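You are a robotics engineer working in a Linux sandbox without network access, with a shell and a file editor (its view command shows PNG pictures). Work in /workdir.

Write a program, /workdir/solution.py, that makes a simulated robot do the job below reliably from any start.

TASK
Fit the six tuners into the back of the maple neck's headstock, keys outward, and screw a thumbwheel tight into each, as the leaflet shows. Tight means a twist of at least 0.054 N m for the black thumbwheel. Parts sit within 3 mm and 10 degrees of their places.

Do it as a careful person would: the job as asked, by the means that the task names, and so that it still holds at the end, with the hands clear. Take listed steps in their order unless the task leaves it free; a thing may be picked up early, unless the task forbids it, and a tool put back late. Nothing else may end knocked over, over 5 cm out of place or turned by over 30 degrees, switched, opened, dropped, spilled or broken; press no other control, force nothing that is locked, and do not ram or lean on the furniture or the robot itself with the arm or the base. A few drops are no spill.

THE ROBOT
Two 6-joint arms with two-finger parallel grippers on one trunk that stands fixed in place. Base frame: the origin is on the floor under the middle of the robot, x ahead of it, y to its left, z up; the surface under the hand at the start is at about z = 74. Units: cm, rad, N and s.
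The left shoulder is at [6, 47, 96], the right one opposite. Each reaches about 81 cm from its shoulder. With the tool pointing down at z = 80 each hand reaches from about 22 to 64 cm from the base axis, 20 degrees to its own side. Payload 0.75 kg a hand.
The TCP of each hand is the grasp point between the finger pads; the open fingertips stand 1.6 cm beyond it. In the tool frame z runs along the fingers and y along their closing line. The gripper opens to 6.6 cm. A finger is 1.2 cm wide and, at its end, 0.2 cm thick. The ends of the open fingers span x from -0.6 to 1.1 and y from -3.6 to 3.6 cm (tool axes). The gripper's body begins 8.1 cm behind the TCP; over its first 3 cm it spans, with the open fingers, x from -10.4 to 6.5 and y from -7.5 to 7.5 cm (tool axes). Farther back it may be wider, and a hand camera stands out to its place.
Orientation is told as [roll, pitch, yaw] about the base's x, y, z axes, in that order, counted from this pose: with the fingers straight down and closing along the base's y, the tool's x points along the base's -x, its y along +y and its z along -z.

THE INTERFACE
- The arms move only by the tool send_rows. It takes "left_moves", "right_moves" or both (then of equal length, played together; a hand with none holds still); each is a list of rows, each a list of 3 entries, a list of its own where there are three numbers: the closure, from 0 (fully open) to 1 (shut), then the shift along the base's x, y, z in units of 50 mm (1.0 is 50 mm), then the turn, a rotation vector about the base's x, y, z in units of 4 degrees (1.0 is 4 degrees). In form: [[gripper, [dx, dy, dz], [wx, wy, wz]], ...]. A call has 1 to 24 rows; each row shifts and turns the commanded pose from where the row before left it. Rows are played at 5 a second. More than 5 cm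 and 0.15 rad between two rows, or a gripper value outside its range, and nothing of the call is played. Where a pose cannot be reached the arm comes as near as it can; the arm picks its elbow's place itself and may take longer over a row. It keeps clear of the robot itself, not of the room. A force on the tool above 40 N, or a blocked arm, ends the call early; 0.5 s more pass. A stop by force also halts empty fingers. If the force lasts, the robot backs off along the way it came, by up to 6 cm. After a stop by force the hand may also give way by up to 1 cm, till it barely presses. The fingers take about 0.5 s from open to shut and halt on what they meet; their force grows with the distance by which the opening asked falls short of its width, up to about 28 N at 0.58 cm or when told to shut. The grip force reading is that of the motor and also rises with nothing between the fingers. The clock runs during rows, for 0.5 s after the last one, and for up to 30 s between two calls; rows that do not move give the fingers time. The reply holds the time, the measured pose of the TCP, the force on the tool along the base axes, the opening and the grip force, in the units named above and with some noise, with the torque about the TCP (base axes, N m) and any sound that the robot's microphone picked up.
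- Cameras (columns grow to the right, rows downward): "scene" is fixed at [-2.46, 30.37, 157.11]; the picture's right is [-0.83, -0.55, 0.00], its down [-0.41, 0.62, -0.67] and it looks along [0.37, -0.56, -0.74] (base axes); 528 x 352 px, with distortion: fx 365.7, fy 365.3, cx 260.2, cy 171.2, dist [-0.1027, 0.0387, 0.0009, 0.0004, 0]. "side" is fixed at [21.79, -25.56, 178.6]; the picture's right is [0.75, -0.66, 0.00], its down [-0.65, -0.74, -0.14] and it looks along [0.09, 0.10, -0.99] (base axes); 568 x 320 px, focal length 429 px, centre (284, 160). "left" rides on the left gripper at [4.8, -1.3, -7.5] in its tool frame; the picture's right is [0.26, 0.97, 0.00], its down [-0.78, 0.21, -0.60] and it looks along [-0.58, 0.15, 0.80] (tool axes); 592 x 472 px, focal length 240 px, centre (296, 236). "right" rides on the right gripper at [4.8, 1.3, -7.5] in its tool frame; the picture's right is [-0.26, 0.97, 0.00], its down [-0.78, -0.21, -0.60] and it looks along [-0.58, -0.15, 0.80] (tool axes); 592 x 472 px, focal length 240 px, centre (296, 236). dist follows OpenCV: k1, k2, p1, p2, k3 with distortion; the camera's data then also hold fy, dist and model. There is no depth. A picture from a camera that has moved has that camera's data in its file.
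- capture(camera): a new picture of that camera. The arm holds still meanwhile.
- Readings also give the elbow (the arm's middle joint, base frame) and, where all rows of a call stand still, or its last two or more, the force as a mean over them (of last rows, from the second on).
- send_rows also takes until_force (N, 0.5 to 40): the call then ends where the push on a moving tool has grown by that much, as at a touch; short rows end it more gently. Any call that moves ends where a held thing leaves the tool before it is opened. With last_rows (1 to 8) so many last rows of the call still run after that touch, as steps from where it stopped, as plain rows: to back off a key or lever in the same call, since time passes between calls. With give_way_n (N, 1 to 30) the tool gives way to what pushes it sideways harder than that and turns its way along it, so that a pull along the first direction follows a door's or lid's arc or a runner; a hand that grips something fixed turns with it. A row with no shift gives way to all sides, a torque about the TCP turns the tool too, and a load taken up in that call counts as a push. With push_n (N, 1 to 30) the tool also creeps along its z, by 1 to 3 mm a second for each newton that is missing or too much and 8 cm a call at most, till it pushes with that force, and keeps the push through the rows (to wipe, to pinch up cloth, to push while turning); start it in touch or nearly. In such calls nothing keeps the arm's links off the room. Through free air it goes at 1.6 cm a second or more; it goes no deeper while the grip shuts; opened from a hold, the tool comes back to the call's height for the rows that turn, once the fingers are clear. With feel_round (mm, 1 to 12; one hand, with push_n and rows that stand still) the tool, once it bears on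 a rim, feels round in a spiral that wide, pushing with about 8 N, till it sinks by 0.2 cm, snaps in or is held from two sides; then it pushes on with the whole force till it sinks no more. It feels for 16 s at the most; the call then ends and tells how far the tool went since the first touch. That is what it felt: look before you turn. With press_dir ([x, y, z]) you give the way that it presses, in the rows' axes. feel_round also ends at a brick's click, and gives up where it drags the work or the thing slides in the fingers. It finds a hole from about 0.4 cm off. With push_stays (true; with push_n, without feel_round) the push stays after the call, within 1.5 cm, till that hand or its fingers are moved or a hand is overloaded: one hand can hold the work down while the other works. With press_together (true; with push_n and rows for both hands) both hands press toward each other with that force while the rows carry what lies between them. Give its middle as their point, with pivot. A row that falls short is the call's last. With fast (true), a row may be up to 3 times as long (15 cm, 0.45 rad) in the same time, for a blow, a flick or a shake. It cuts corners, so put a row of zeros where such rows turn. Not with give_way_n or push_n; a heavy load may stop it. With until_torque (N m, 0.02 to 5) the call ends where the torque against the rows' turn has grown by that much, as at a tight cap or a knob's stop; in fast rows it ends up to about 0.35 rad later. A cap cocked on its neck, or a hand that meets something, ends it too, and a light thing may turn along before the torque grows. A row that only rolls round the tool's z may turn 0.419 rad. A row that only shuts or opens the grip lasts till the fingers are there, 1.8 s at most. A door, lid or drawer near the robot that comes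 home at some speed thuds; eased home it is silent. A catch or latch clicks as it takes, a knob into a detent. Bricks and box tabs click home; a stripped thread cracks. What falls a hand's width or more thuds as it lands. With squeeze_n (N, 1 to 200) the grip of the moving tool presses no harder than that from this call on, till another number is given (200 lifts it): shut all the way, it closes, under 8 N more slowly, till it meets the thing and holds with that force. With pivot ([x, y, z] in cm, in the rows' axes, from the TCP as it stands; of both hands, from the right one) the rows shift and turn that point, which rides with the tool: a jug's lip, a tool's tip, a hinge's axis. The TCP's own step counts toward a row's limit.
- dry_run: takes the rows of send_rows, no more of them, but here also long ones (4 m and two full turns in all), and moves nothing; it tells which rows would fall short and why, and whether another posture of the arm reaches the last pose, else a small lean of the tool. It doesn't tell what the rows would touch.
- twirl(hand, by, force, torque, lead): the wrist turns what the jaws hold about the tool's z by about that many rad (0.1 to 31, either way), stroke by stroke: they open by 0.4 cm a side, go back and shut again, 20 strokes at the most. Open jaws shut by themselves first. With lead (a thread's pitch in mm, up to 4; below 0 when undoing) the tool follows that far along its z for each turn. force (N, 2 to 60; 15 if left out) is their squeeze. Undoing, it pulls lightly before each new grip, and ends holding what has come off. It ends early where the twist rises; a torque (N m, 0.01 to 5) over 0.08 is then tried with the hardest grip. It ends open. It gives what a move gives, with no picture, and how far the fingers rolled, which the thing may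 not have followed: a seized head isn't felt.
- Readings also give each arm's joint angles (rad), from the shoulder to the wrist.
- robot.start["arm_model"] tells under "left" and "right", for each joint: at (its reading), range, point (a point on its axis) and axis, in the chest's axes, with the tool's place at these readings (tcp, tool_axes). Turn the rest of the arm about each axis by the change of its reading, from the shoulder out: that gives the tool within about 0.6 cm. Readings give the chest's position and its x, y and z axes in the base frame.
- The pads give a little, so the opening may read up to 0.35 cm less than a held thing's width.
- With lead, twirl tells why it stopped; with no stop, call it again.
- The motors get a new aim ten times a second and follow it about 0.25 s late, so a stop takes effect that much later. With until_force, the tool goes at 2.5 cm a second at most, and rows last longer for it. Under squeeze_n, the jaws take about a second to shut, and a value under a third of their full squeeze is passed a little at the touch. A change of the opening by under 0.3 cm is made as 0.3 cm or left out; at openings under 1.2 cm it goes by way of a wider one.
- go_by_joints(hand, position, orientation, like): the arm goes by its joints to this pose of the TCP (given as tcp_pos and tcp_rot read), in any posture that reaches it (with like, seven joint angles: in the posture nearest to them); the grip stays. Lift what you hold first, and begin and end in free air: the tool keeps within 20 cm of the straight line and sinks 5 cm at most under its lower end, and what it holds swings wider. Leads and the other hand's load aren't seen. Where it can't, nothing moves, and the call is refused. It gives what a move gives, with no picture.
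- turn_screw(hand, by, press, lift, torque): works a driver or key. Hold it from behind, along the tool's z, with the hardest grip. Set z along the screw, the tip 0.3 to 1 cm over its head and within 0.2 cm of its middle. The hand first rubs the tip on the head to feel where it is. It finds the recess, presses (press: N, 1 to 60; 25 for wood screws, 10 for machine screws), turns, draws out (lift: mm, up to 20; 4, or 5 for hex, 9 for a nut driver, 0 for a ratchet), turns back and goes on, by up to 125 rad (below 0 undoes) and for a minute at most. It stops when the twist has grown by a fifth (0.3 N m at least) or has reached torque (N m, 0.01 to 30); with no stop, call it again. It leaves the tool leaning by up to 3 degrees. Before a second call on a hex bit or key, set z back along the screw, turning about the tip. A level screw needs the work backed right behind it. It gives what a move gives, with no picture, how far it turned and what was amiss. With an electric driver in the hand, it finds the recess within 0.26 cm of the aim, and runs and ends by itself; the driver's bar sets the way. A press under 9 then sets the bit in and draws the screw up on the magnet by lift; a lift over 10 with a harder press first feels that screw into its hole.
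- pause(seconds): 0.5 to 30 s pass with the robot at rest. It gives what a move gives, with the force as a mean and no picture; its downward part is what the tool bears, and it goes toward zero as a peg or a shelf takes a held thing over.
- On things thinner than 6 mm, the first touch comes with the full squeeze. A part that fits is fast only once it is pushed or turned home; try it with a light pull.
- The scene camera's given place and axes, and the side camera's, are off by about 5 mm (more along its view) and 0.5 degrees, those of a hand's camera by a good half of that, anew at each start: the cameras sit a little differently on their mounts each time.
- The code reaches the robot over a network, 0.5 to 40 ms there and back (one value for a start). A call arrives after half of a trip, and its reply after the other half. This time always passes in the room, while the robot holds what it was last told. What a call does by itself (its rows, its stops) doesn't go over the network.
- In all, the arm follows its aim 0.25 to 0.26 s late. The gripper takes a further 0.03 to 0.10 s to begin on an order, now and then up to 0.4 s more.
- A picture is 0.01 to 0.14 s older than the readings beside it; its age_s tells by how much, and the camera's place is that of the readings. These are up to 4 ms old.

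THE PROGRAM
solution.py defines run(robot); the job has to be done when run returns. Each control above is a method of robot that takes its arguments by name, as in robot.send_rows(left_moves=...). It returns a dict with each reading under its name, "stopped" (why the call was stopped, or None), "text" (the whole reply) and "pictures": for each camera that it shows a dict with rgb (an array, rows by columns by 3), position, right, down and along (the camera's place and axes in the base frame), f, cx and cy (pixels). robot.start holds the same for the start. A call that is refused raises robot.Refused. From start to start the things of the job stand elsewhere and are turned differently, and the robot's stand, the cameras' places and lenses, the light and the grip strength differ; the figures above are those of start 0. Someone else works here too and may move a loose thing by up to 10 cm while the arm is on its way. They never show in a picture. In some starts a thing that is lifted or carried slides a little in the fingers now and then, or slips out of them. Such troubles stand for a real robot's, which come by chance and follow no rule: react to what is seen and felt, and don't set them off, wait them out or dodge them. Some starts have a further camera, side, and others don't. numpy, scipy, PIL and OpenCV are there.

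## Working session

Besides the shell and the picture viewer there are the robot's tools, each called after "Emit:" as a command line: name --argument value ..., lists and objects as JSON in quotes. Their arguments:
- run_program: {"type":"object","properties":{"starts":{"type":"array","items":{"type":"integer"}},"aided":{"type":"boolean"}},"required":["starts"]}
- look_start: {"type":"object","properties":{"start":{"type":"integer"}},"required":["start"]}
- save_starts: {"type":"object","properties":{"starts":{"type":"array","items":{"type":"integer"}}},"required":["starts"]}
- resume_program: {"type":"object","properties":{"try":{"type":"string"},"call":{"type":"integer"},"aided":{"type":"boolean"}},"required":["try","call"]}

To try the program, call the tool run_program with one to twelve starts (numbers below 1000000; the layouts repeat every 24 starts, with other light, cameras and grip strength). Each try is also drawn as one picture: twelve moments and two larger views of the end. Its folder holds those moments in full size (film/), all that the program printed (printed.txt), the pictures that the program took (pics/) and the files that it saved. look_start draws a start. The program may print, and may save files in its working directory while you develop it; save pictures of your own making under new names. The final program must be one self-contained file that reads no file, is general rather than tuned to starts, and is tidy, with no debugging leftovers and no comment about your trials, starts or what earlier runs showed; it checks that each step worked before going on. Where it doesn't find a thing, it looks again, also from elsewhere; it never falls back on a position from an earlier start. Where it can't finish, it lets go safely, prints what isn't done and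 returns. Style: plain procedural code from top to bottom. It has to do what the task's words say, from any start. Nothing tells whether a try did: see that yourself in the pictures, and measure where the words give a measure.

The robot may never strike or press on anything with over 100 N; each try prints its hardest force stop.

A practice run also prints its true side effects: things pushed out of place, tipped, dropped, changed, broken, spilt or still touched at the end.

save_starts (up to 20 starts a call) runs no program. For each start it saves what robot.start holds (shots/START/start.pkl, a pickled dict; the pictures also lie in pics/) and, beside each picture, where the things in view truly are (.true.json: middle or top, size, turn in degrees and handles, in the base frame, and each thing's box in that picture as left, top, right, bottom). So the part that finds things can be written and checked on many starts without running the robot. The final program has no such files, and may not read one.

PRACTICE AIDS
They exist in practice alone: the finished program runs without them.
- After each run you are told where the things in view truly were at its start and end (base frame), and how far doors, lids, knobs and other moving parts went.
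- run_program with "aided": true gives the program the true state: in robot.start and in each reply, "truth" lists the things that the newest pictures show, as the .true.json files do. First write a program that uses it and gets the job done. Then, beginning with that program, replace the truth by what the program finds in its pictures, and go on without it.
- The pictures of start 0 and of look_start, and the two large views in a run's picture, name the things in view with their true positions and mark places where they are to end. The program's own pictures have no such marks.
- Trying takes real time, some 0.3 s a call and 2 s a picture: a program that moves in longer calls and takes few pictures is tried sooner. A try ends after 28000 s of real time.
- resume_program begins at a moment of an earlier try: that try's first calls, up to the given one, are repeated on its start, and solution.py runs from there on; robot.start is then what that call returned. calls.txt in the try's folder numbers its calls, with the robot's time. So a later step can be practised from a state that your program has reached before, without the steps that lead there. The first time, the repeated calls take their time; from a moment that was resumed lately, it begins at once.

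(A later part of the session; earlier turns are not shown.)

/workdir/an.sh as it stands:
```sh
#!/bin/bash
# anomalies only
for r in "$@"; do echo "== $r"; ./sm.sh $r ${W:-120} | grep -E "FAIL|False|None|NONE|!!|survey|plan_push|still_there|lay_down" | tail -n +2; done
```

```bash
cd /workdir; cat src/f_plan.py src/g_look.py
```

```text
# ---------------------------------------------------------------- choosing grips

def wheel_grips():
    """Ways to hold a thumbwheel, as (middle of the fingertips, approach, closing line, width, cost)."""
    options = [([0.33, 0, 0.47], [-1, 0, 0], [0, 0, 1], 0.66, 2)]
    for degrees in range(0, 181, 5):
        s, c = np.sin(np.radians(degrees)), np.cos(np.radians(degrees))
        height = min(0.47 - 0.55 * c + 0.2 * s * c, 0.62 - 0.47 * s if degrees > 100 else 1)
        options.append(([-0.45 * s, 0, height], [-s, 0, -c], [0, 1, 0], 1.8, 0))
    return options


def tuner_grips():
    """The same for a tuner: by the box's face or corner, end to end, by the drum, key, bushing or post."""
    options = []

    def add(skew, tips, approach, closing, width, cost):
        rot = about_z(-np.radians(skew))
        options.append((rot @ tips, rot @ approach, rot @ closing, width, cost))

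    for degrees in range(-135, 136, 5):
        s, c = np.sin(np.radians(degrees)), np.cos(np.radians(degrees))
        height = 0.18 + 0.47 * abs(s) + 0.4 * max(-c, 0)
        if -65 <= degrees <= 60:
            add(0, [-0.19, 0.15 - 0.6 * s, height], [0, -s, -c], [1, 0, 0], 2.24, 0)
        add(0, [-0.3 - 0.55 * s, 1.48, height], [-s, 0, -c], [0, 1, 0], 4.8, 1.5)
        if 30 <= degrees <= 65:
            add(-23, [-0.7, 1.635, height], [-s, 0, -c], [0, 1, 0], 5.15, 4)
        for skew, depth in ((-8, 0.3), (0, 0.42), (10, 0.45), (20, 0.42)) if degrees >= 20 else ():
            add(skew, [0.47 * abs(c) - depth, 0, height], [-s, 0, -c], [0, 1, 0], 1.85, 8 - 10 * depth + 0.1 * abs(skew))
        if abs(degrees) <= 120 and degrees % 10 == 0:
            add(0, [-0.93 - 0.4 * s, 3.1 - 0.4 * c, 0.48], [-s, -c, 0], [0, 0, 1], 0.68, 0.7)
        for skew in range(-33, 30, 12) if degrees >= 80 and degrees % 10 == 0 else ():
            add(skew, [-0.4 * s, 0, -1.75 - 0.4 * c], [-s, 0, -c], [0, 1, 0], 0.5, 2)
            add(skew + 180, [-0.4 * s, 0, -1.85 - 0.4 * c], [-s, 0, -c], [0, 1, 0], 0.5, 2)
            if degrees >= 90:
                add(skew, [-0.4 * s, 0, -0.9 - 0.6 * c], [-s, 0, -c], [0, 1, 0], 0.92, 2.5)
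    for degrees in (30, 40, 45, 50, 55, 57.5, 60, 62.5):
        s, c = np.sin(np.radians(degrees)), np.cos(np.radians(degrees))
        for skew in (-20, -27, -35):
            for depth, rise_ in ((0.8, 0), (0.8, 0.3), (0.55, 0.3)):
                add(skew, [-0.26, depth, 0.18 + 0.47 * s + rise_], [0, s, -c], [1, 0, 0], 2.38, 8 - 5 * depth + 3 * rise_)
    return options


def all_grips(kind):
    """The hand's poses in a part's frame, with the camera on either side."""
    mirror = np.array([1, -1 if kind == "bass" else 1, 1])
    grips = []
    for tips, approach, closing, width, cost in wheel_grips() if kind == "wheel" else tuner_grips():
        z = mirror * approach
        for y in (mirror * closing, -mirror * closing):
            grips.append(SimpleNamespace(point=mirror * tips - 0.4 * z, rot=np.transpose([np.cross(y, z), y, z]),
                                         width=width, cost=cost))
    return grips


GRIPS = {kind: all_grips(kind) for kind in KINDS}


def hand_at(part, hold):
    return part.point + part.rot @ hold.point, part.rot @ hold.rot


def pose_costs(arm, prisms, points, rots, openings):
    """How awkward each pose of the hand is: by lean, reach and clearance. Infinite where it won't do."""
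    costs = np.full(len(points), np.inf)
    lean, askew = np.degrees(np.arccos(np.clip(-rots[:, 2, 2], -1, 1))), np.abs(rots[:, 2, 1])
    tried = np.nonzero((lean < MOST_LEAN) & (askew < 0.6))[0]
    if len(tried):
        spare = np.min([room(arm, points[tried] + height * UP, rots[tried]) for height in (0, 2, 4)], axis=0)
        q = inverse(arm, points[tried], rots[tried])[0]
        above = inverse(arm, points[tried] * [1, 1, 0] + (FACE_Z + 7) * UP, rots[tried], q[:, 3])[0]
        smooth = (q[:, 4] * above[:, 4] > 0) & (np.abs(q[:, 3] - above[:, 3]) < 0.8)
        wrist = 0.15 * (q[:, 3] ** 2 + q[:, 5] ** 2) + 2 * (q[:, 4] < 0)
        costs[tried] = np.where((spare > -0.5) & smooth, 4 * np.exp(-np.maximum(spare, -1) / 1.2) + wrist, np.inf)
        costs[tried] += 20 * np.maximum(0.1 - spare, 0)
    costs += (lean / 60) ** 2 + 0.1 * np.maximum(lean - 55, 0) + 20 * np.maximum(askew - 0.4, 0)
    costs += 2 * np.maximum(rots[:, 2, 0], 0)
    tried = np.nonzero(np.isfinite(costs))[0]
    padding = np.float32(0.1 + 0.035 * np.linalg.norm(HAND_POINTS, axis=1))
    for first in range(0, len(tried), 200):
        some = tried[first:first + 200]
        hand = HAND_POINTS + (openings[some, None] / 2 * HAND_SIDES)[..., None] * [0, 1, 0]
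        hand = np.float32(points[some, None] + hand @ rots[some].transpose(0, 2, 1))
        near = prisms[beside(prisms, points[some]).min(0) < 18]
        above = hand[..., 2:] - np.float32(near[:, -1])
        aside = beside(near, hand)
        gaps = np.hypot(np.maximum(aside, 0), np.maximum(above, 0)) + np.minimum(np.maximum(aside, above), 0)
        gaps = (gaps - padding[:, None]).min(1)
        costs[some] += np.where(gaps.min(1) > -0.35, 1.5 * np.exp(-np.maximum(gaps, -1) / 0.3).sum(1), np.inf)
        costs[some] += 25 * np.maximum(-0.1 - gaps.min(1), 0)
    return costs


def hold_costs(arm, prisms, parts, holds, gap):
    """The costs of the hand at each part (rows) in each grip (columns), open by a gap."""
    rots = np.array([part.rot for part in parts])[:, None]
    points = np.array([part.point for part in parts])[:, None] + (rots @ np.array([hold.point for hold in holds])[..., None])[..., 0]
    rots = rots @ np.array([hold.rot for hold in holds])
    openings = np.tile([hold.width + gap for hold in holds], len(parts))
    return pose_costs(arm, prisms, points.reshape(-1, 3), rots.reshape(-1, 3, 3), openings).reshape(len(parts), -1)


def alike(part):
    """The poses in which a part fills the same room."""
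    return [new_part(part.kind, part.point, part.rot @ about_z(angle), part.sunk)
            for angle in np.radians(np.arange(0, 360, 10) if part.kind == "wheel" else [0])]


def free_spots(bench, prisms):
    """Five roomy places on the mat, not far from the headstock."""
    points = bench_grid(bench.head, TABLE_Z)[24::6, 80:-40:6].reshape(-1, 3)
    points = points[points[:, 0] < bench.head.point[0]]
    worth = np.minimum(beside(prisms[1:], points).min(1), 6) - 0.05 * np.linalg.norm(points - bench.head.point, axis=1)
    spots = []
    for _ in range(5):
        spots.append(points[worth.argmax()])
        worth[np.linalg.norm(points - spots[-1], axis=1) < 5] = -99
    return spots


def stopovers(bench, kind, prisms):
    """Poses on free patches of the mat, where a part can be laid down and taken anew."""
    poses = []
    for spot in free_spots(bench, prisms):
        for up in STOPOVER_RESTS[kind]:
            lying = resting(kind, up, TABLE_Z)
            shape = np.vstack(PIECES[kind]) @ lying.rot.T
            for rot in (about_z(yaw) for yaw in np.radians(np.arange(0, 360, 15))):
                point = lying.point + (spot - rot @ (shape.min(0) + shape.max(0)) / 2) * [1, 1, 0]
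                if beside(prisms[1:], point + shape[::9] @ rot.T).min() > 0.8:
                    poses.append(new_part(kind, point, rot @ lying.rot))
    return poses


def choose(arm, bench, kind, prisms, holds, so_far, goals):
    """The grip and the pose to take a part to next: a goal or, where that is too awkward, a stopover.

    Returns the grip's index and the pose, or None.
    """
    costs = hold_costs(arm, prisms, goals, holds, RELEASE_GAP) + so_far
    costs += [[20 * (beside(prisms[prisms[:, -1] > goal.point[2] + 0.4], goal.point).min() < 1.2 and kind != "wheel")]
              for goal in goals]
    targets = list(goals)
    stops = stopovers(bench, kind, prisms) if costs.min() > STOPOVER_COST + 4 else []
    if stops:
        finish = hold_costs(arm, prisms, goals, GRIPS[kind], RELEASE_GAP).min(0) + [hold.cost for hold in GRIPS[kind]]
        ending = [hold for hold, cost in zip(GRIPS[kind], finish) if np.isfinite(cost)]
        usable = np.nonzero(np.isfinite(so_far))[0]
        if ending and len(usable):
            retake = (hold_costs(arm, prisms, stops, ending, TAKE_GAP) + finish[np.isfinite(finish)]).min(1)
            more = np.full((len(stops), len(holds)), np.inf)
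            more[:, usable] = hold_costs(arm, prisms, stops, [holds[k] for k in usable], RELEASE_GAP)
            costs, targets = np.vstack([costs, more + so_far + retake[:, None] + STOPOVER_COST]), targets + stops
    row, column = np.unravel_index(costs.argmin(), costs.shape)
    return (column, targets[row], costs.min()) if np.isfinite(costs.min()) else None


def plan_take(arm, bench, part, goals):
    """The part's pose (one of those alike) and the grip in which to take it; None if there is none."""
    prisms, poses, holds = obstacles(bench, part), alike(part), GRIPS[part.kind]
    costs = hold_costs(arm, prisms, poses, holds, TAKE_GAP) + [hold.cost for hold in holds]
    costs += bench.luck.uniform(0, 2 * np.clip(bench.setbacks - 2, 0, 4), costs.shape)
    choice = choose(arm, bench, part.kind, prisms, holds, costs.min(0), goals)
    return choice and (poses[costs[:, choice[0]].argmin()], holds[choice[0]], choice[1], choice[2])


def plan_push(arm, bench, part):
    """How shut fingers can best push a hemmed-in part to more room: their first place, their way and their axes."""
    others, middle = obstacles(bench, part), middle_of(part)
    shape = part.point + np.vstack(PIECES[part.kind]) @ part.rot.T
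    walls, level = others[others[:, -1] > shape[:, 2].min() + 0.5], shape[:, 2].min()
    rots = np.array([leaning(heading, lean) for heading in range(-90, 151, 30) for lean in (0, 15, 30, 45)])
    options = []
    for axes in map(about_z, np.radians(np.arange(0, 360, 15))):
        local, way = (shape - middle) @ axes, PUSH_LENGTH * axes[:, 0]
        start = np.r_[middle[:2], level + 1] + (local[np.abs(local[:, 1]) < 0.8, 0].min() - 1) * axes[:, 0]
        gaps = [beside(walls, shape[::5] + share * way).min() for share in (0, 0.25, 0.5, 0.8)]
        if min(gaps) > min(gaps[0], 0.5) - 0.3:
            costs = sum(pose_costs(arm, prisms, np.tile(start + share * way, (len(rots), 1)), rots, np.zeros(len(rots)))
                        for share, prisms in ((0, obstacles(bench)), (0.5, others), (1, others)))
            options.append((costs.min() - 4 * min(gaps[-1], 3), start, way, rots[costs.argmin()]))
    cost, *push = min(options, key=lambda option: option[0], default=[np.inf])
    return push if np.isfinite(cost) else None


def tuner_seat(bench, hole):
    seat = new_part(KINDS[hole // 3], bench.head.point + bench.head.rot @ POST_HOLES[hole],
                    bench.head.rot @ about_z(-np.pi / 2), sunk=True)
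    seat.hole = hole
    return seat


def wheel_seats(bench, hole):
    """The poses of a thumbwheel just entered in a tuner."""
    seats = alike(new_part("wheel", [*bench.tuners[hole].point[:2], FACE_Z + WHEEL_ENTERED], np.eye(3), sunk=True))
    for seat in seats:
        seat.hole = hole
    return seats




# ---------------------------------------------------------------- looking about

def find_headstock(arm):
    """Search the bench for the headstock, and calibrate the arm on it. None if it isn't seen."""
    for x, y in [(x, y) for y in (-8, -22, 4, -36) for x in (52, 63, 42)]:
        view = look_at(arm, np.array([x, y, FACE_Z]), 20)
        if arm.mount is arm.given_mount:
            calibrate_mount(arm, [view])
            place_view(arm, view)
        sighting = camera_over_headstock(view)
        if sighting is None:
            continue
        middle = np.r_[(view.position - view.axes @ sighting[1].T @ sighting[0])[:2], FACE_Z]
        views = [view] + [look_at(arm, middle, distance, swing, lean) for swing, lean, distance in CALIBRATION_VIEWS]
        sightings = [(view, sighting) for view, sighting in zip(views, map(camera_over_headstock, views)) if sighting]
        if len(sightings) > 3:
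            return calibrate(arm, sightings)
    return None


def survey(arm, bench):
    """Look over the mat for the blocks and the loose parts; after the first time from other sides, and past the neck."""
    swing, columns = (0, 25, -25)[bench.surveys % 3], (4, -10, -25)[bench.surveys == 0:]
    bench.surveys += 1
    views = [look_at(arm, np.r_[bench.head.point[:2] + [x, y], TABLE_Z], 27, swing, 8)
             for k, y in enumerate((14, 4, -6, -17, -29, -42)) for x in columns[::(-1) ** k]]
    bench.blocks, bench.loose = find_blocks(views, bench.head), []
    note_parts(views, bench)


def look_round(arm, target):
    """Close views of a place from three sides, the nearest side first."""
    order = 1 if (arm.point - target) @ about_z(np.radians(bearing(arm, target)))[:, 1] + arm.q[3] < 0 else -1
    return [look_at(arm, target, distance, swing, lean) for swing, lean, distance in CLOSE_VIEWS[::order]]


def inspect(arm, bench, part):
    """Look closely at a loose part and its neighbours. Returns it as now seen, or None if it is gone."""
    spot = middle_of(part)
    views = look_round(arm, spot)
    seen = identify(views, spot, guesses_on(level_under(bench, spot, 0.2), ["wheel"] if part.kind == "wheel" else KINDS[:2]))
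    others = [other for other in bench.loose if other is not part]
    for other in others:
        if sum(sees(view, middle_of(other)[None])[0] for view in views) > 1:
            again = fit_part(other, views)
            if belief(again) > 0.75:
                other.point, other.rot = again.point, again.rot
    if belief(seen) < 0.66:
        bench.loose = others
        return None
    seen = fit_part(seen, views)
    bench.loose = [other for other in others if not overlap(other, seen)] + [seen]
    note_parts(views, bench)
    return seen


def track_neck(bench, views):
    """Follow the neck, which may slide along its cradle, by its holes or by the tuners in it."""
    seats = [tuner_seat(bench, hole) for hole in range(6) if bench.tuners[hole]]

    def refit(slide, some):
        return [fit_part(new_part(seat.kind, seat.point + slide * bench.head.rot[:, 1], seat.rot, True), views)
                for seat in some]

    if seats:
        slide = 0
        if np.median([tuner.score for tuner in refit(0, seats)]) < 0.5:
            slide = max(np.arange(-2, 2.1, 0.4), key=lambda slide: sum(tuner.score for tuner in refit(slide, seats)))
        shifts = [tuner.point - seat.point for tuner, seat in zip(refit(slide, seats), seats) if tuner.score > 0.45]
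    else:
        shifts = [view.position - bench.head.rot @ sighting[0] - bench.head.point
                  for view, sighting in zip(views, map(camera_over_headstock, views)) if sighting]
    shift = np.median(shifts, axis=0) * [1, 1, 0] if shifts else np.zeros(3)
    if np.linalg.norm(shift) > 0.12:
        for thing in [bench.head] + fitted_parts(bench):
            thing.point = thing.point + shift


def is_seated(seat, tuner):
    off, askew = tuner.point - seat.point, np.degrees(turn_vector(tuner.rot @ seat.rot.T))
    return (tuner.score > 0.42 and np.linalg.norm(off[:2]) < 0.45 and abs(off[2]) < 0.2
            and np.linalg.norm(askew[:2]) < 6 and abs(askew[2]) < 9)


def is_empty(seat, views):
    """Whether a view shows the whole rim of a seat's hole."""
    circles = [circle_through(on_level(view, rim, FACE_Z)) for view in views for rim in hole_rims(view)]
    return any(np.linalg.norm(circle - [*seat.point[:2], HOLE_RADII[0]]) < 0.35 for circle in circles)


def wheel_on(tuner, views):
    """The thumbwheel that stands in a tuner, or None."""
    guesses = [new_part("wheel", tuner.point + height * UP, np.eye(3), True) for height in (1.4, 1.7, 2.0)]
    wheel = max((fit_part(guess, views, (0.15, 0.15, 0.3, 0.05, 0.05, 0.05)) for guess in guesses), key=belief)
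    off = wheel.point - tuner.point
    return wheel if wheel.score > 0.6 and np.linalg.norm(off[:2]) < 0.25 and 1.2 < off[2] < 2.05 else None


def review(arm, bench, hole):
    """Look closely at a hole of the headstock, and note what is in it and what lies about."""
    views = look_round(arm, bench.head.point + bench.head.rot @ POST_HOLES[hole] * 0.7 + UP)
    track_neck(bench, views)
    seat = tuner_seat(bench, hole)
    tuner = fit_part(seat, views)
    wheel = wheel_on(tuner, views) if bench.tuners[hole] or any(bench.entered) else None
    if wheel is None and (not is_seated(seat, tuner) or tuner.score < 0.6):
        tuner = max(tuner, identify(views, middle_of(seat), guesses_on(FACE_Z, [seat.kind])), key=belief)
    empty = wheel is None and is_empty(seat, views)
    seated = wheel is not None or (not empty and is_seated(seat, tuner))
    bench.tuners[hole], bench.wheels[hole] = tuner if seated else None, wheel
    if wheel is None:
        bench.turns[hole] = 0
    bench.loose = [part for part in bench.loose if not overlap(part, seat)]
    if not seated and not empty and not any(overlap(tuner, part) for part in fitted_parts(bench)):
        bench.loose.append(tuner)
    note_parts(views, bench)
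```

```bash
cd /workdir; cat src/h_work.py; cat src/z_dev.py src/x3.py
```

```text
# ---------------------------------------------------------------- handling parts

def held_part(arm):
    rot = arm.rot @ arm.held.rot.T
    return new_part(arm.held.kind, arm.point - rot @ arm.held.point, rot)


def check_hold(arm, view):
    """Look how the part really sits between the fingers. False if it isn't there."""
    if abs(arm.opening - arm.held.width) > 0.35:
        return False
    part, fits = held_part(arm), []
    for x, z, pivot in [(0, 0, 0)] + [(x, z, pivot) for x in (-0.4, 0, 0.4) for z in (0, 0.4) for pivot in (-0.3, 0, 0.3)]:
        swing = turn(pivot * arm.rot[:, 1])
        guess = new_part(part.kind, arm.point + arm.rot @ [x, 0, z] + swing @ (part.point - arm.point), swing @ part.rot)
        fits.append(fit_part(guess, [view], (0.25, 0.08, 0.25, 0.05, 0.15, 0.08), arm.rot))
        fits[-1].score -= 0.4 * np.linalg.norm([x, z, pivot])
        if fits[0].score > 0.75:
            break
    best = max(fits, key=lambda fit: fit.score)
    if best.score > 0.4:
        # One picture tells little about depth, so a small shift along the line of sight is left out.
        sight = unit(view.point - view.position)
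        shift = sight * np.clip((hand_at(best, arm.held)[0] - view.point) @ sight, -0.3, 0.3)
        arm.held.point, arm.held.rot = (view.point + shift - best.point) @ best.rot, best.rot.T @ view.rot
    return True


def still_there(part, view):
    return fit_part(part, [view], (0.1, 0.1, 0.1, 0.05, 0.05, 0.05)).score > 0.3


def take(arm, bench, part, pose, hold):
    """Pick up a part, standing in a pose, with a grip. False if that didn't work."""
    point, rot = hand_at(pose, hold)
    if not travel(arm, point + 3 * UP, rot, hold.width + TAKE_GAP) or not still_there(pose, snap(arm)):
        return False
    if not (move_to(arm, point + 1.2 * UP, rot, 0.1, 0.4) and move_to(arm, point, rot)):
        rise(arm, 2)
        return False
    grip(arm, 0, squeeze_n=SQUEEZE[part.kind])
    if abs(arm.opening - hold.width) > 0.3:
        grip(arm, hold.width + TAKE_GAP)
        rise(arm, 2)
        return False
    slip = (arm.point - point) @ rot * [1, 0, 1]
    arm.held = SimpleNamespace(kind=part.kind, point=hold.point + hold.rot @ slip, rot=hold.rot, width=hold.width)
    height = 3.3 if part.sunk and part.kind != "wheel" else 1.5
    rise(arm, height)
    if arm.point[2] < point[2] + height - 1 and abs(arm.opening - hold.width) < 0.35:
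        let_go(arm)
        return False
    bench.loose = [other for other in bench.loose if other is not part]
    if part.sunk and part.kind != "wheel" and part.rot[2, 2] > 0.995 and abs(part.point[2] - BLOCKS[0][1]) < 0.25:
        bench.berths.append(new_part(part.kind, part.point, about_z(turn_vector(part.rot)[2]), sunk=True))
    return True


def let_go(arm):
    relax(arm)
    grip(arm, arm.held.width + RELEASE_GAP)
    arm.held = None
    rise(arm, 2)


def heights_over(target):
    """The heights at which a part pauses on its way down: a tuner's post enters first, then its bushing."""
    return (3.3, 2.95, 1.25) if target.sunk and target.kind != "wheel" else (1.4, 0.85)


def free_place(arm, bench):
    """The held part as it is, on a free patch of the mat."""
    part = held_part(arm)
    lowest = min((np.vstack(PIECES[part.kind]) @ part.rot[2]).min(),
                 arm.point[2] - part.point[2] + (HAND_POINTS @ arm.rot[2]).min() - 0.2)
    places = [new_part(part.kind, spot - lowest * UP, about_z(yaw) @ part.rot)
              for spot in free_spots(bench, obstacles(bench)) for yaw in np.radians(np.arange(0, 360, 30))]
    return max(places, key=lambda place: min(room(arm, *hand_at(place, arm.held)), 3))


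def berths_for(bench, kind):
    return [berth for berth in bench.berths if berth.kind == kind]


def carry(arm, bench, goals, target):
    """Bring the held part over a target, or over another if it has shifted too much in the fingers.

    Returns the pose that it is over, or None if the part is lost.
    """
    prisms = obstacles(bench)

    def cost():
        return min(hold_costs(arm, prisms, [target], [arm.held], RELEASE_GAP)[0, 0], 99)

    bearable = 1.5 * min(cost(), 40) + 5
    for _ in range(4):
        view, planned = snap(arm), hand_at(target, arm.held)[1]
        if not check_hold(arm, view):
            return None
        if not target.sunk and angle_between(hand_at(target, arm.held)[1], planned) < 0.2:
            target.rot = planned @ arm.held.rot.T
        if cost() > bearable:
            choices = (choose(arm, bench, arm.held.kind, prisms, [arm.held], np.zeros(1), some)
                       for some in (goals, berths_for(bench, arm.held.kind)) if some)
            target = next((choice[1] for choice in choices if choice), None) or free_place(arm, bench)
            bearable = 1.5 * cost() + 5
        point, rot = hand_at(target, arm.held)
        point = point + heights_over(target)[0] * UP
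        if np.linalg.norm(point - arm.point) < 1 and angle_between(rot, arm.rot) < 0.15:
            break
        travel(arm, point, rot)
    if target.kind == "wheel" and target.sunk:
        tuner = fit_part(bench.tuners[target.hole], [view], (0.2, 0.2, 0.05, 0.01, 0.01, 0.03))
        if tuner.score > 0.45:
            target.point = np.r_[tuner.point[:2], target.point[2]]
    return target


def press_down(arm, rows, **options):
    """Press down and a little inward, since the soft arm yields outward."""
    inward = about_z(np.radians(bearing(arm, arm.point))) @ [-PRESS_SLANT, 0, -1]
    play(arm, [arm.aim] * rows, press_dir=unit(inward).tolist(), **options)
    relax(arm)


def insert(arm, seat, aim):
    """Lower the held part into its seat; a tuner feels for the hole. False if it hasn't so much as entered."""
    point, rot = hand_at(seat, arm.held)
    point, heights = point + about_z(np.radians(bearing(arm, point))) @ [*aim, 0], heights_over(seat)
    if not move_to(arm, point + heights[1] * UP, rot, 0.06, 0.2):
        return False
    if seat.kind == "wheel":
        glide(arm, point - 0.5 * UP, rot)
        return np.linalg.norm((arm.point - point)[:2]) < 0.5 and -0.4 < (arm.point - point)[2] < 0.25
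    move_to(arm, point + heights[2] * UP, rot, 0.08, 0.25)
    for twist in (0, 0, 0.07, -0.07):
        off = arm.point - point
        if not 0.2 < off[2] < 2 or np.linalg.norm(off[:2]) > 0.8 or abs(arm.opening - arm.held.width) > 0.2:
            break
        if twist and off[2] < 0.6:
            glide(arm, *hand_at(new_part(seat.kind, seat.point - 0.4 * UP, about_z(twist) @ seat.rot), arm.held))
        else:
            press_down(arm, 10, push_n=3, feel_round=2.5)
    off = arm.point - point
    return np.linalg.norm(off[:2]) < 0.7 and -0.4 < off[2] < 1.5


def lay_down(arm, bench, place):
    point, rot = hand_at(place, arm.held)
    if np.linalg.norm(point - arm.point) > 3:
        travel(arm, point + 1.4 * UP, rot)
    if move_to(arm, point + 0.6 * UP, rot, 0.3, 0.3):
        glide(arm, point - 0.2 * UP, rot, 0.3)
    part = held_part(arm)
    part.score = 1
    bench.loose.append(part)
    let_go(arm)


def pick_part(arm, bench, goals):
    """The loose part to take toward one of the goals: one on the headstock, or else the easiest."""
    options = []
    for part in bench.loose:
        in_berth = part.sunk and goals[0].hole is None
        plan = part.kind == goals[0].kind and not in_berth and plan_take(arm, bench, part, goals)
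        if plan:
            options.append((plan[3] + 20 * (part.point[2] < FACE_Z - 0.3) + 100 * max(0.72 - belief(part), 0), part))
    return min(options, key=lambda option: option[0])[1] if options else None


def next_move(arm, bench, hole):
    """The part to take for a hole, or None, and the goals to take it toward.

    A tuner that can't get to its hole from where it lies goes by way of a hole in its block.
    """
    if bench.tuners[hole]:
        choices = [wheel_seats(bench, hole)]
    else:
        seats = [tuner_seat(bench, other) for other in ORDER if other // 3 == hole // 3 and not bench.tuners[other]]
        choices = [seats[:1], berths_for(bench, seats[0].kind), seats[1:]]
    for goals in filter(None, choices):
        part = pick_part(arm, bench, goals)
        if part:
            return part, goals
    return max((part for part in bench.loose if part.kind == choices[0][0].kind), key=belief, default=None), choices[0]


def put_in(arm, bench, goals, target):
    """Set the held part in at a target, or lay it down there, and see what has come of it."""
    for aim in AIMS:
        over = carry(arm, bench, goals, target)
        if over is None:
            arm.held = None
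            survey(arm, bench)
            break
        target = over
        if not target.sunk:
            return lay_down(arm, bench, target)
        if insert(arm, target, aim):
            let_go(arm)
            break
        rise(arm, max(target.point[2] + heights_over(target)[0] - held_part(arm).point[2], 0.5))
    else:
        lay_down(arm, bench, free_place(arm, bench))
    if target.hole is not None:
        review(arm, bench, target.hole)
    elif over:
        bench.berths = [berth for berth in bench.berths if berth is not target]
        inspect(arm, bench, target)


def push_clear(arm, bench, part):
    push = plan_push(arm, bench, part)
    if push:
        start, way, rot = push
        if travel(arm, start + 3 * UP, rot, 0) and move_to(arm, start, rot, 0.15, 0.2) and glide(arm, start + way, rot, 0.3):
            part.point = part.point + 0.85 * way
        rise(arm, 3)


def bring(arm, bench, hole):
    """Take the next part for a hole one step on its way."""
    known, goals = next_move(arm, bench, hole)
    part = known and inspect(arm, bench, known)
    if part is None:
        if known is None or belief(known) > 0.75:
            survey(arm, bench)
    elif goals[0].hole is not None and is_seated(goals[0], part):
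        review(arm, bench, goals[0].hole)
    elif part.kind == known.kind:
        plan = plan_take(arm, bench, part, goals)
        if plan and take(arm, bench, part, *plan[:2]):
            put_in(arm, bench, goals, plan[2])
        elif not part.sunk and (not plan or bench.setbacks % 4 == 3):
            push_clear(arm, bench, part)


def press_home(arm, bench, tuner):
    """Press on a tuner's dome with the lower edge of the shut fingertips."""
    rots = np.array([leaning(heading, lean) for heading in range(-30, 91, 10) for lean in range(0, 66, 5)])
    points = tuner.point + tuner.rot @ [0, 0, 1.4] - rots @ (np.array([FINGER[0, 2], 0, FINGER[0, 0]]) - PINCH)
    best = pose_costs(arm, obstacles(bench, tuner), points, rots, np.zeros(len(rots))).argmin()
    if travel(arm, points[best] + 2 * UP, rots[best], 0) and move_to(arm, points[best] + 0.4 * UP, rots[best], 0.15, 0.2):
        press_down(arm, 15, push_n=4)
    rise(arm, 2)


def clear_hole(arm, bench, hole, part):
    """Deal with a part that hangs askew in a hole or lies over it: press it home, or take it anew, or push it off."""
    seat = tuner_seat(bench, hole)
    plan = part.kind == seat.kind and plan_take(arm, bench, part, [seat])
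    nearly = part.kind == seat.kind and angle_between(part.rot, seat.rot) < 0.22
    if plan and not (nearly and bench.setbacks % 2):
        if take(arm, bench, part, *plan[:2]):
            return put_in(arm, bench, [seat], plan[2])
    elif part.kind == seat.kind and part.rot[2, 2] > 0.9:
        press_home(arm, bench, part)
    else:
        push_clear(arm, bench, part)
    review(arm, bench, hole)


# ---------------------------------------------------------------- screwing

def turning_pose(middle, hold, heading):
    return hand_at(new_part("wheel", middle, about_z(np.radians(heading + 180))), hold)


def plan_strokes(arm, bench, hole):
    """The grip that gives the longest stroke for the least lean, and the headings that the stroke runs through."""
    middle = tuner_seat(bench, hole).point + WHEEL_HOME * UP
    headings = bearing(arm, middle) + np.arange(90, -91, -5)
    poses = [new_part("wheel", middle, about_z(np.radians(heading + 180))) for heading in headings]
    holds = [hold for hold in GRIPS["wheel"] if hold.rot[0, 0] > 0.3 and hold.width > 1]
    costs = hold_costs(arm, obstacles(bench, bench.tuners[hole], bench.wheels[hole]), poses, holds, STROKE_GAP)
    options = []
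    for hold, column in zip(holds, costs.T):
        for first in range(len(headings)):
            for last in range(first + 2, min(first + 27, len(headings))):
                worth = (last - first) / (2 + column[first:last + 1].max()) / (1.3 - hold.rot[0, 2])
                options.append((worth, hold, headings[first:last + 1]))
    worth, hold, headings = max(options, key=lambda option: option[0])
    return (hold, headings) if worth > 0 else None


def stroke(arm, middle, hold, headings):
    """Turn a thumbwheel clockwise once through the headings, pressing a little, and swing back over it.

    Returns by how many turns the fingers went round with it, 0 if they didn't get hold of it.
    """
    point, rot = turning_pose(middle, hold, headings[0])
    if arm.doubt >= 1 or np.linalg.norm(point - arm.point) > 3:
        travel(arm, point + 1.2 * UP, rot, hold.width + STROKE_GAP)
    turned = 0
    if settle(arm, point + 1.2 * UP, rot, 0.25, 0.5) and move_to(arm, point, rot, 0.15, 0.22):
        grip(arm, 0, squeeze_n=SQUEEZE["wheel"])
        if abs(arm.opening - hold.width) < 0.15 and arm.point[2] > point[2] - 0.4:
            before = arm.rot
            poses = [turning_pose(middle - 0.8 * UP, hold, heading) for heading in headings[1:]]
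            if play(arm, led(arm, joint_path(arm, poses, arm.q[3]))) and abs(arm.opening - hold.width) < 0.15:
                turned = -turn_vector(arm.rot @ before.T)[2] / (2 * np.pi)
        grip(arm, hold.width + STROKE_GAP)
        if not turned:
            move_to(arm, middle + arm.rot @ hold.rot.T @ hold.point, arm.rot, 0.2, 0.3)
    if turned:
        back = [(0.6, headings[-1])] + [(1.2, heading) for heading in np.r_[headings[:0:-2], headings[0]]]
        poses = [turning_pose(middle + lift * UP, hold, heading) for lift, heading in back]
        play(arm, led(arm, joint_path(arm, poses, arm.q[3])))
    else:
        rise(arm, 2)
    return turned


def tighten(arm, bench, hole):
    """Screw a thumbwheel to near its stop or, from there, on past it; and see that it has gone down."""
    if bench.turns[hole] == 0:
        bench.entered[hole] = bench.wheels[hole].point[2]
    plan = plan_strokes(arm, bench, hole)
    middle = np.r_[bench.tuners[hole].point[:2], FACE_Z + WHEEL_HOME + 0.1]
    goal = NEAR_STOP if bench.turns[hole] < NEAR_STOP else PAST_STOP
    while plan and bench.turns[hole] < goal:
        turned = stroke(arm, middle, *plan)
        if turned < 0.01:
            break
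        bench.turns[hole] += turned
    review(arm, bench, hole)
    down = max(bench.entered[hole] - 0.1, FACE_Z + WHEEL_HOME + 0.08)
    if bench.turns[hole] >= PAST_STOP and bench.wheels[hole].point[2] > down:
        bench.turns[hole] = 0


# ---------------------------------------------------------------- the job

def new_bench(head):
    """What is known of the work. Berths are the holes in the block that tuners have come out of."""
    return SimpleNamespace(head=head, blocks=[], loose=[], berths=[], tuners=[None] * 6, wheels=[None] * 6,
                           turns=[0] * 6, entered=[0] * 6, surveys=0, setbacks=0, luck=np.random.default_rng(0))


def open_holes(bench):
    """The holes that lack a tuner, then those that lack a tight thumbwheel, in the leaflet's order."""
    return ([hole for hole in ORDER if bench.tuners[hole] is None]
            + [hole for hole in ORDER if bench.turns[hole] < PAST_STOP])


def next_step(arm, bench):
    hole = open_holes(bench)[0]
    in_the_way = [part for part in bench.loose if overlap(part, tuner_seat(bench, hole)) and part.point[2] > FACE_Z - 0.5]
    if bench.wheels[hole]:
        tighten(arm, bench, hole)
    elif in_the_way and not bench.tuners[hole]:
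        clear_hole(arm, bench, hole, in_the_way[0])
    else:
        bring(arm, bench, hole)
    if not open_holes(bench):
        for hole in ORDER:
            review(arm, bench, hole)


def work(arm, bench):
    """Go on step by step till all is done, or many steps in a row have brought nothing."""
    best = 0
    while open_holes(bench) and bench.setbacks < MOST_SETBACKS:
        next_step(arm, bench)
        progress = len(fitted_parts(bench)) + sum(bench.turns)
        bench.setbacks = 0 if progress > best else bench.setbacks + 1
        best = max(best, progress)


def report(bench):
    for hole in ORDER:
        place = f"{('far', 'near')[hole // 3]} side, hole {hole % 3 + 1} from the nut"
        if bench.tuners[hole] is None:
            print(f"Not done: no tuner in the {place}.")
        elif bench.turns[hole] < PAST_STOP:
            print(f"Not done: no tight thumbwheel in the {place}.")


def run(robot):
    arm = take_arm(robot)
    home = arm.point, arm.rot
    head = find_headstock(arm)
    if head is None:
        print("Not done: the headstock was not found.")
    else:
        bench = new_bench(head)
        survey(arm, bench)
        work(arm, bench)
        report(bench)
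    travel(arm, *home, FULL_OPENING)


# ---- dev
import pickle,time,base64,zlib
np.set_printoptions(precision=2,suppress=True,linewidth=200)
_print=print;OUT=open('out.txt','w')
def print(*a,**k): _print(*a,file=OUT,flush=True)
LOG=[];TAG=[''];G=SimpleNamespace(arm=None,bench=None,d=np.zeros(3),n=0)
_snap=snap;_play=play
class Proxy:
    def __init__(s,r): s.r=r;s.start=r.start;s.Refused=r.Refused;s.truth=r.start.get('truth') or []
    def __getattr__(s,k):
        f=getattr(s.r,k)
        def call(**a):
            c=f(**a);G.n+=1;s.truth=c.get('truth') or []
            if k=='capture': s.raw=c['pictures'][a['camera']]
            return c
        return call
def state(arm): return pickle.loads(pickle.dumps({k:v for k,v in vars(arm).items() if k not in('robot','reading')}))
def bstate():
    if G.bench is None: return None
    def cl(x):
        if isinstance(x,list): return [cl(y) for y in x]
        if isinstance(x,SimpleNamespace): return SimpleNamespace(**{k:cl(v) for k,v in vars(x).items() if k!='views'})
        return x.copy() if isinstance(x,np.ndarray) else x
    return cl(G.bench)
def snap(arm):
    v=_snap(arm);d={k:x for k,x in vars(v).items() if k not in('rgb','tone','free','corners')}
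    pic=dict(arm.robot.raw);pic['rgb']=cv2.imencode('.png',pic['rgb'])[1]
    LOG.append(dict(kind='pic',tag=TAG[0],view=d,pic=pic,truth=arm.robot.truth,arm=state(arm),t=arm.reading['time'],n=G.n,bench=bstate()));return v
def play(arm,aims,opening=None,**o):
    r=_play(arm,aims,opening,**o)
    x=[l for l in arm.reading['text'].split('\n') if not l.startswith(('left','right','chest','time'))]
    x=[l for l in x if not l.startswith('stops so far')]
    if x and ('push_n' not in o or 'limit' in str(x) or 'VERB' in globals()): print('!!',G.n,TAG[0],arm.reading['time'],x)
    LOG.append(dict(kind='go',tag=TAG[0],arm=state(arm),t=arm.reading['time'],n=G.n,truth=arm.robot.truth,text=x,rd={k:v for k,v in arm.reading.items() if k.startswith('right')}));return r
def dump(): pickle.dump(LOG,open('log.pkl','wb'))
def desc(R): return f"h{np.degrees(np.arctan2(R[1,2],R[0,2])):.0f} l{np.degrees(np.arccos(-R[2,2])):.0f}{' flip' if R[2,0]>.05 else ''} s{np.degrees(np.arcsin(R[2,1])):.0f}"
def centre(p): return p.point+(p.rot@[-.4,1.45*(1 if p.kind=='treble' else -1),-.6] if p.kind!='wheel' else 0)
def tr(p):
    T=[t for t in G.arm.robot.truth if t['name'].startswith({'wheel':'black'}.get(p.kind,p.kind))]
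    if not T: return ''
    t=min(T,key=lambda t:np.linalg.norm(t['centre']-centre(p)+G.d));return f" |true{np.array(t['centre'])+G.d-centre(p)} y{t['yaw']:.0f} t{t['tilt']}"
def pd(p,t=True):
    if p is None: return 'None'
    return f"{p.kind[0]}{'*' if p.sunk else ''}{p.point} y{np.degrees(np.arctan2(p.rot[1,0],p.rot[0,0])):.0f} t{np.degrees(np.arccos(np.clip(p.rot[2,2],-1,1))):.0f} s{p.score:.2f}"+(f" hole{p.hole}" if p.hole is not None else '')+(tr(p) if t else '')
def wrap(name,show,tag=True):
    if name not in globals(): return
    f=globals()[name]
    def g(*a,**k):
        old=TAG[0]
        if tag: TAG[0]=name
        t=time.process_time();r=f(*a,**k);TAG[0]=old
        s=show(r,*a)
        if s is not None: print(f"[{G.n} {G.arm.reading['time']:.0f}s c{time.process_time()-t:.0f}] {name}: {s}",flush=True)
        return r
    globals()[name]=g
def sh_head(r,arm):
    n=[t for t in arm.robot.start.get('truth') or [] if 'neck' in t['name']]
    if n and r: G.d=np.r_[r.point[:2]-np.array(n[0]['centre'][:2])-[0,24.2],0]
    return r and f"{r.point} yaw {np.degrees(turn_vector(r.rot)[2]):.1f} d{G.d} err{arm.joint_error*1000}"
def sh_hold(r,arm,v):
    p=held_part(arm);return f"{r} open{arm.opening} at{(p.point-arm.point)@arm.rot} hold{arm.held.point} z{arm.held.rot[:,2]} {pd(p)}"
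wrap('find_headstock',sh_head)
wrap('survey',lambda r,arm,b:f"{[x[[0,1,6]].round(1).tolist() for x in b.blocks]}"+''.join('\n     '+pd(p) for p in b.loose))
wrap('inspect',lambda r,arm,b,p:f"{pd(r)} n={len(b.loose)}")
wrap('take',lambda r,arm,b,p,pose,hold:f"{r} w{hold.width} {desc(hand_at(pose,hold)[1])} open{arm.opening} "+(pd(held_part(arm)) if arm.held else ''))
wrap('still_there',lambda r,p,v:(lambda s:f"{r} {s:.2f}" if s<.6 else None)(fit_part(p,[v],(0.1, 0.1, 0.1, 0.05, 0.05, 0.05)).score),False)
wrap('check_hold',sh_hold,False)
wrap('carry',lambda r,arm,*a:pd(r,False)+' '+desc(arm.rot))
wrap('press_down',lambda r,arm,*a:f"{pd(held_part(arm))}" if arm.held else f"{arm.point} f{arm.reading['right_contact_force']}")
wrap('press_home',lambda r,arm,b,p:f"{pd(p)} {desc(arm.rot)}")
wrap('move_to',lambda r,arm,p,*a:None if r else f'FAILED off{arm.point-p}',False)
wrap('lay_down',lambda r,arm,b,p:pd(b.loose[-1]))
wrap('insert',lambda r,arm,t,*a:f"{r} off{held_part(arm).point-t.point} {pd(held_part(arm))}")
wrap('plan_push',lambda r,*a:r and f'{r[0]} {r[1]} {desc(r[2])}' or 'NONE')
wrap('let_go',lambda r,*a:None)
wrap('stroke',lambda r,*a:None if r else 'FAILED')
wrap('tighten',lambda r,*a:None)
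wrap('plan_strokes',lambda r,*a:r and f"l{np.degrees(np.arccos(-r[0].rot[2,2])):.0f} {r[1][[0,-1]]}" or 'NONE')
wrap('review',lambda r,arm,b,h:f"{h} head{b.head.point[:2]} true{[(np.array(t['centre'])+G.d+[0,24.2,1])[:2] for t in arm.robot.truth if 'neck' in t['name']][:1]} n={len(b.loose)} {pd(b.tuners[h])}"+(f"\n        {pd(b.wheels[h])}" if b.wheels[h] else ''))
def mark(r,arm,b,*a):
    LOG.append(dict(kind='mark',n=G.n,arm=state(arm),bench=bstate(),d=G.d));return f"MARK {''.join(str(sum(bool(x[h]) for x in(b.tuners,b.wheels,[t>=PAST_STOP for t in b.turns]))) for h in range(6))} turns{np.round(b.turns,1)}"
wrap('next_step',mark)
def resume(robot,blob):
    e=pickle.loads(zlib.decompress(base64.b64decode(blob)));G.n=e['n'];G.d=e['d']
    arm=SimpleNamespace(robot=robot,**e['arm']);arm.reading=robot.start;note_reading(arm,robot.start);G.arm=arm;G.bench=e['bench'];return arm,e['bench']
def begin(robot):
    arm=G.arm=take_arm(robot)
    head=find_headstock(arm)
    bench=G.bench=new_bench(head)
    survey(arm,bench);print(mark(0,arm,bench),G.n);return arm,bench
MOST_SETBACKS=globals().get('MS',8)
def run(robot):
    robot=Proxy(robot)
    try:
        arm,bench=resume(robot,BLOB) if 'BLOB' in globals() else begin(robot)
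        work(arm,bench)
        travel(arm,np.array([44,-38,103.]),TOOL_DOWN,FULL_OPENING)
        _print('END',mark(0,arm,bench),arm.reading['time'])
    finally: dump()
```

```bash
cd /workdir; cat ed.py; awk 'length>120{print FILENAME":"FNR": "length": "$0}' src/[a-h]_*.py; cat sm.sh an.sh; python3 -m pyflakes --version; python3 -m pycodestyle --version
```

```text
def sub(f,a,b,n=1):
    s=open('src/'+f).read(); assert s.count(a)>=1,(f,a); open('src/'+f,'w').write(s.replace(a,b) if n==0 else s.replace(a,b,n))
def func(f,name,new):
    import re
    s=open('src/'+f).read(); m=re.search(r'^def '+name+r'\(.*?(?=\n\n\n|\Z)',s,re.S|re.M); assert m,name
    open('src/'+f,'w').write(s[:m.start()]+new.strip('\n')+('\n' if m.end()==len(s) else '')+s[m.end():])
src/b_arm.py:130: 124:         note_reading(arm, arm.robot.go_by_joints(hand="right", position=position.tolist(), orientation=orientation.tolist(),
src/f_plan.py:30: 121:             add(skew, [0.47 * abs(c) - depth, 0, height], [-s, 0, -c], [0, 1, 0], 1.85, 8 - 10 * depth + 0.1 * abs(skew))
src/f_plan.py:42: 122:                 add(skew, [-0.26, depth, 0.18 + 0.47 * s + rise_], [0, s, -c], [1, 0, 0], 2.38, 8 - 5 * depth + 3 * rise_)
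src/f_plan.py:99: 133:     points = np.array([part.point for part in parts])[:, None] + (rots @ np.array([hold.point for hold in holds])[..., None])[..., 0]
src/g_look.py:24: 121:     """Look over the mat for the blocks and the loose parts; after the first time from other sides, and past the neck."""
src/g_look.py:43: 125:     seen = identify(views, spot, guesses_on(level_under(bench, spot, 0.2), ["wheel"] if part.kind == "wheel" else KINDS[:2]))
src/h_work.py:15: 123:     for x, z, pivot in [(0, 0, 0)] + [(x, z, pivot) for x in (-0.4, 0, 0.4) for z in (0, 0.4) for pivot in (-0.3, 0, 0.3)]:
src/h_work.py:17: 121:         guess = new_part(part.kind, arm.point + arm.rot @ [x, 0, z] + swing @ (part.point - arm.point), swing @ part.rot)
src/h_work.py:218: 125:         if travel(arm, start + 3 * UP, rot, 0) and move_to(arm, start, rot, 0.15, 0.2) and glide(arm, start + way, rot, 0.3):
src/h_work.py:245: 122:     if travel(arm, points[best] + 2 * UP, rots[best], 0) and move_to(arm, points[best] + 0.4 * UP, rots[best], 0.15, 0.2):
src/h_work.py:350: 122:     in_the_way = [part for part in bench.loose if overlap(part, tuner_seat(bench, hole)) and part.point[2] > FACE_Z - 0.5]
#!/bin/bash
# short log
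grep -v "^     [wtb]\|^        w\|check_hold: True\|plan_strokes\|carry: [tbw]\|\['stops so far[^']*'\]$" runs/$1/out.txt | sed -E 's/ c[0-9]+\]/]/; s/head\[.*n=[0-9]+//; s/s0.00 //; s/next_step: //; s/turns\[.*//; s/ +/ /g; s/the commanded pose.*//' | awk '/MARK/{printf " => %s\n",$NF;next}{printf "%s%s",(NR>1&&p?"\n   ":""),substr($0,1,'${2:-135}');p=1;next}' | grep -v '^ *$'
#!/bin/bash
# anomalies only
for r in "$@"; do echo "== $r"; ./sm.sh $r ${W:-120} | grep -E "FAIL|False|None|NONE|!!|survey|plan_push|still_there|lay_down" | tail -n +2; done
python3.13: No module named pyflakes
python3.13: No module named pycodestyle
```

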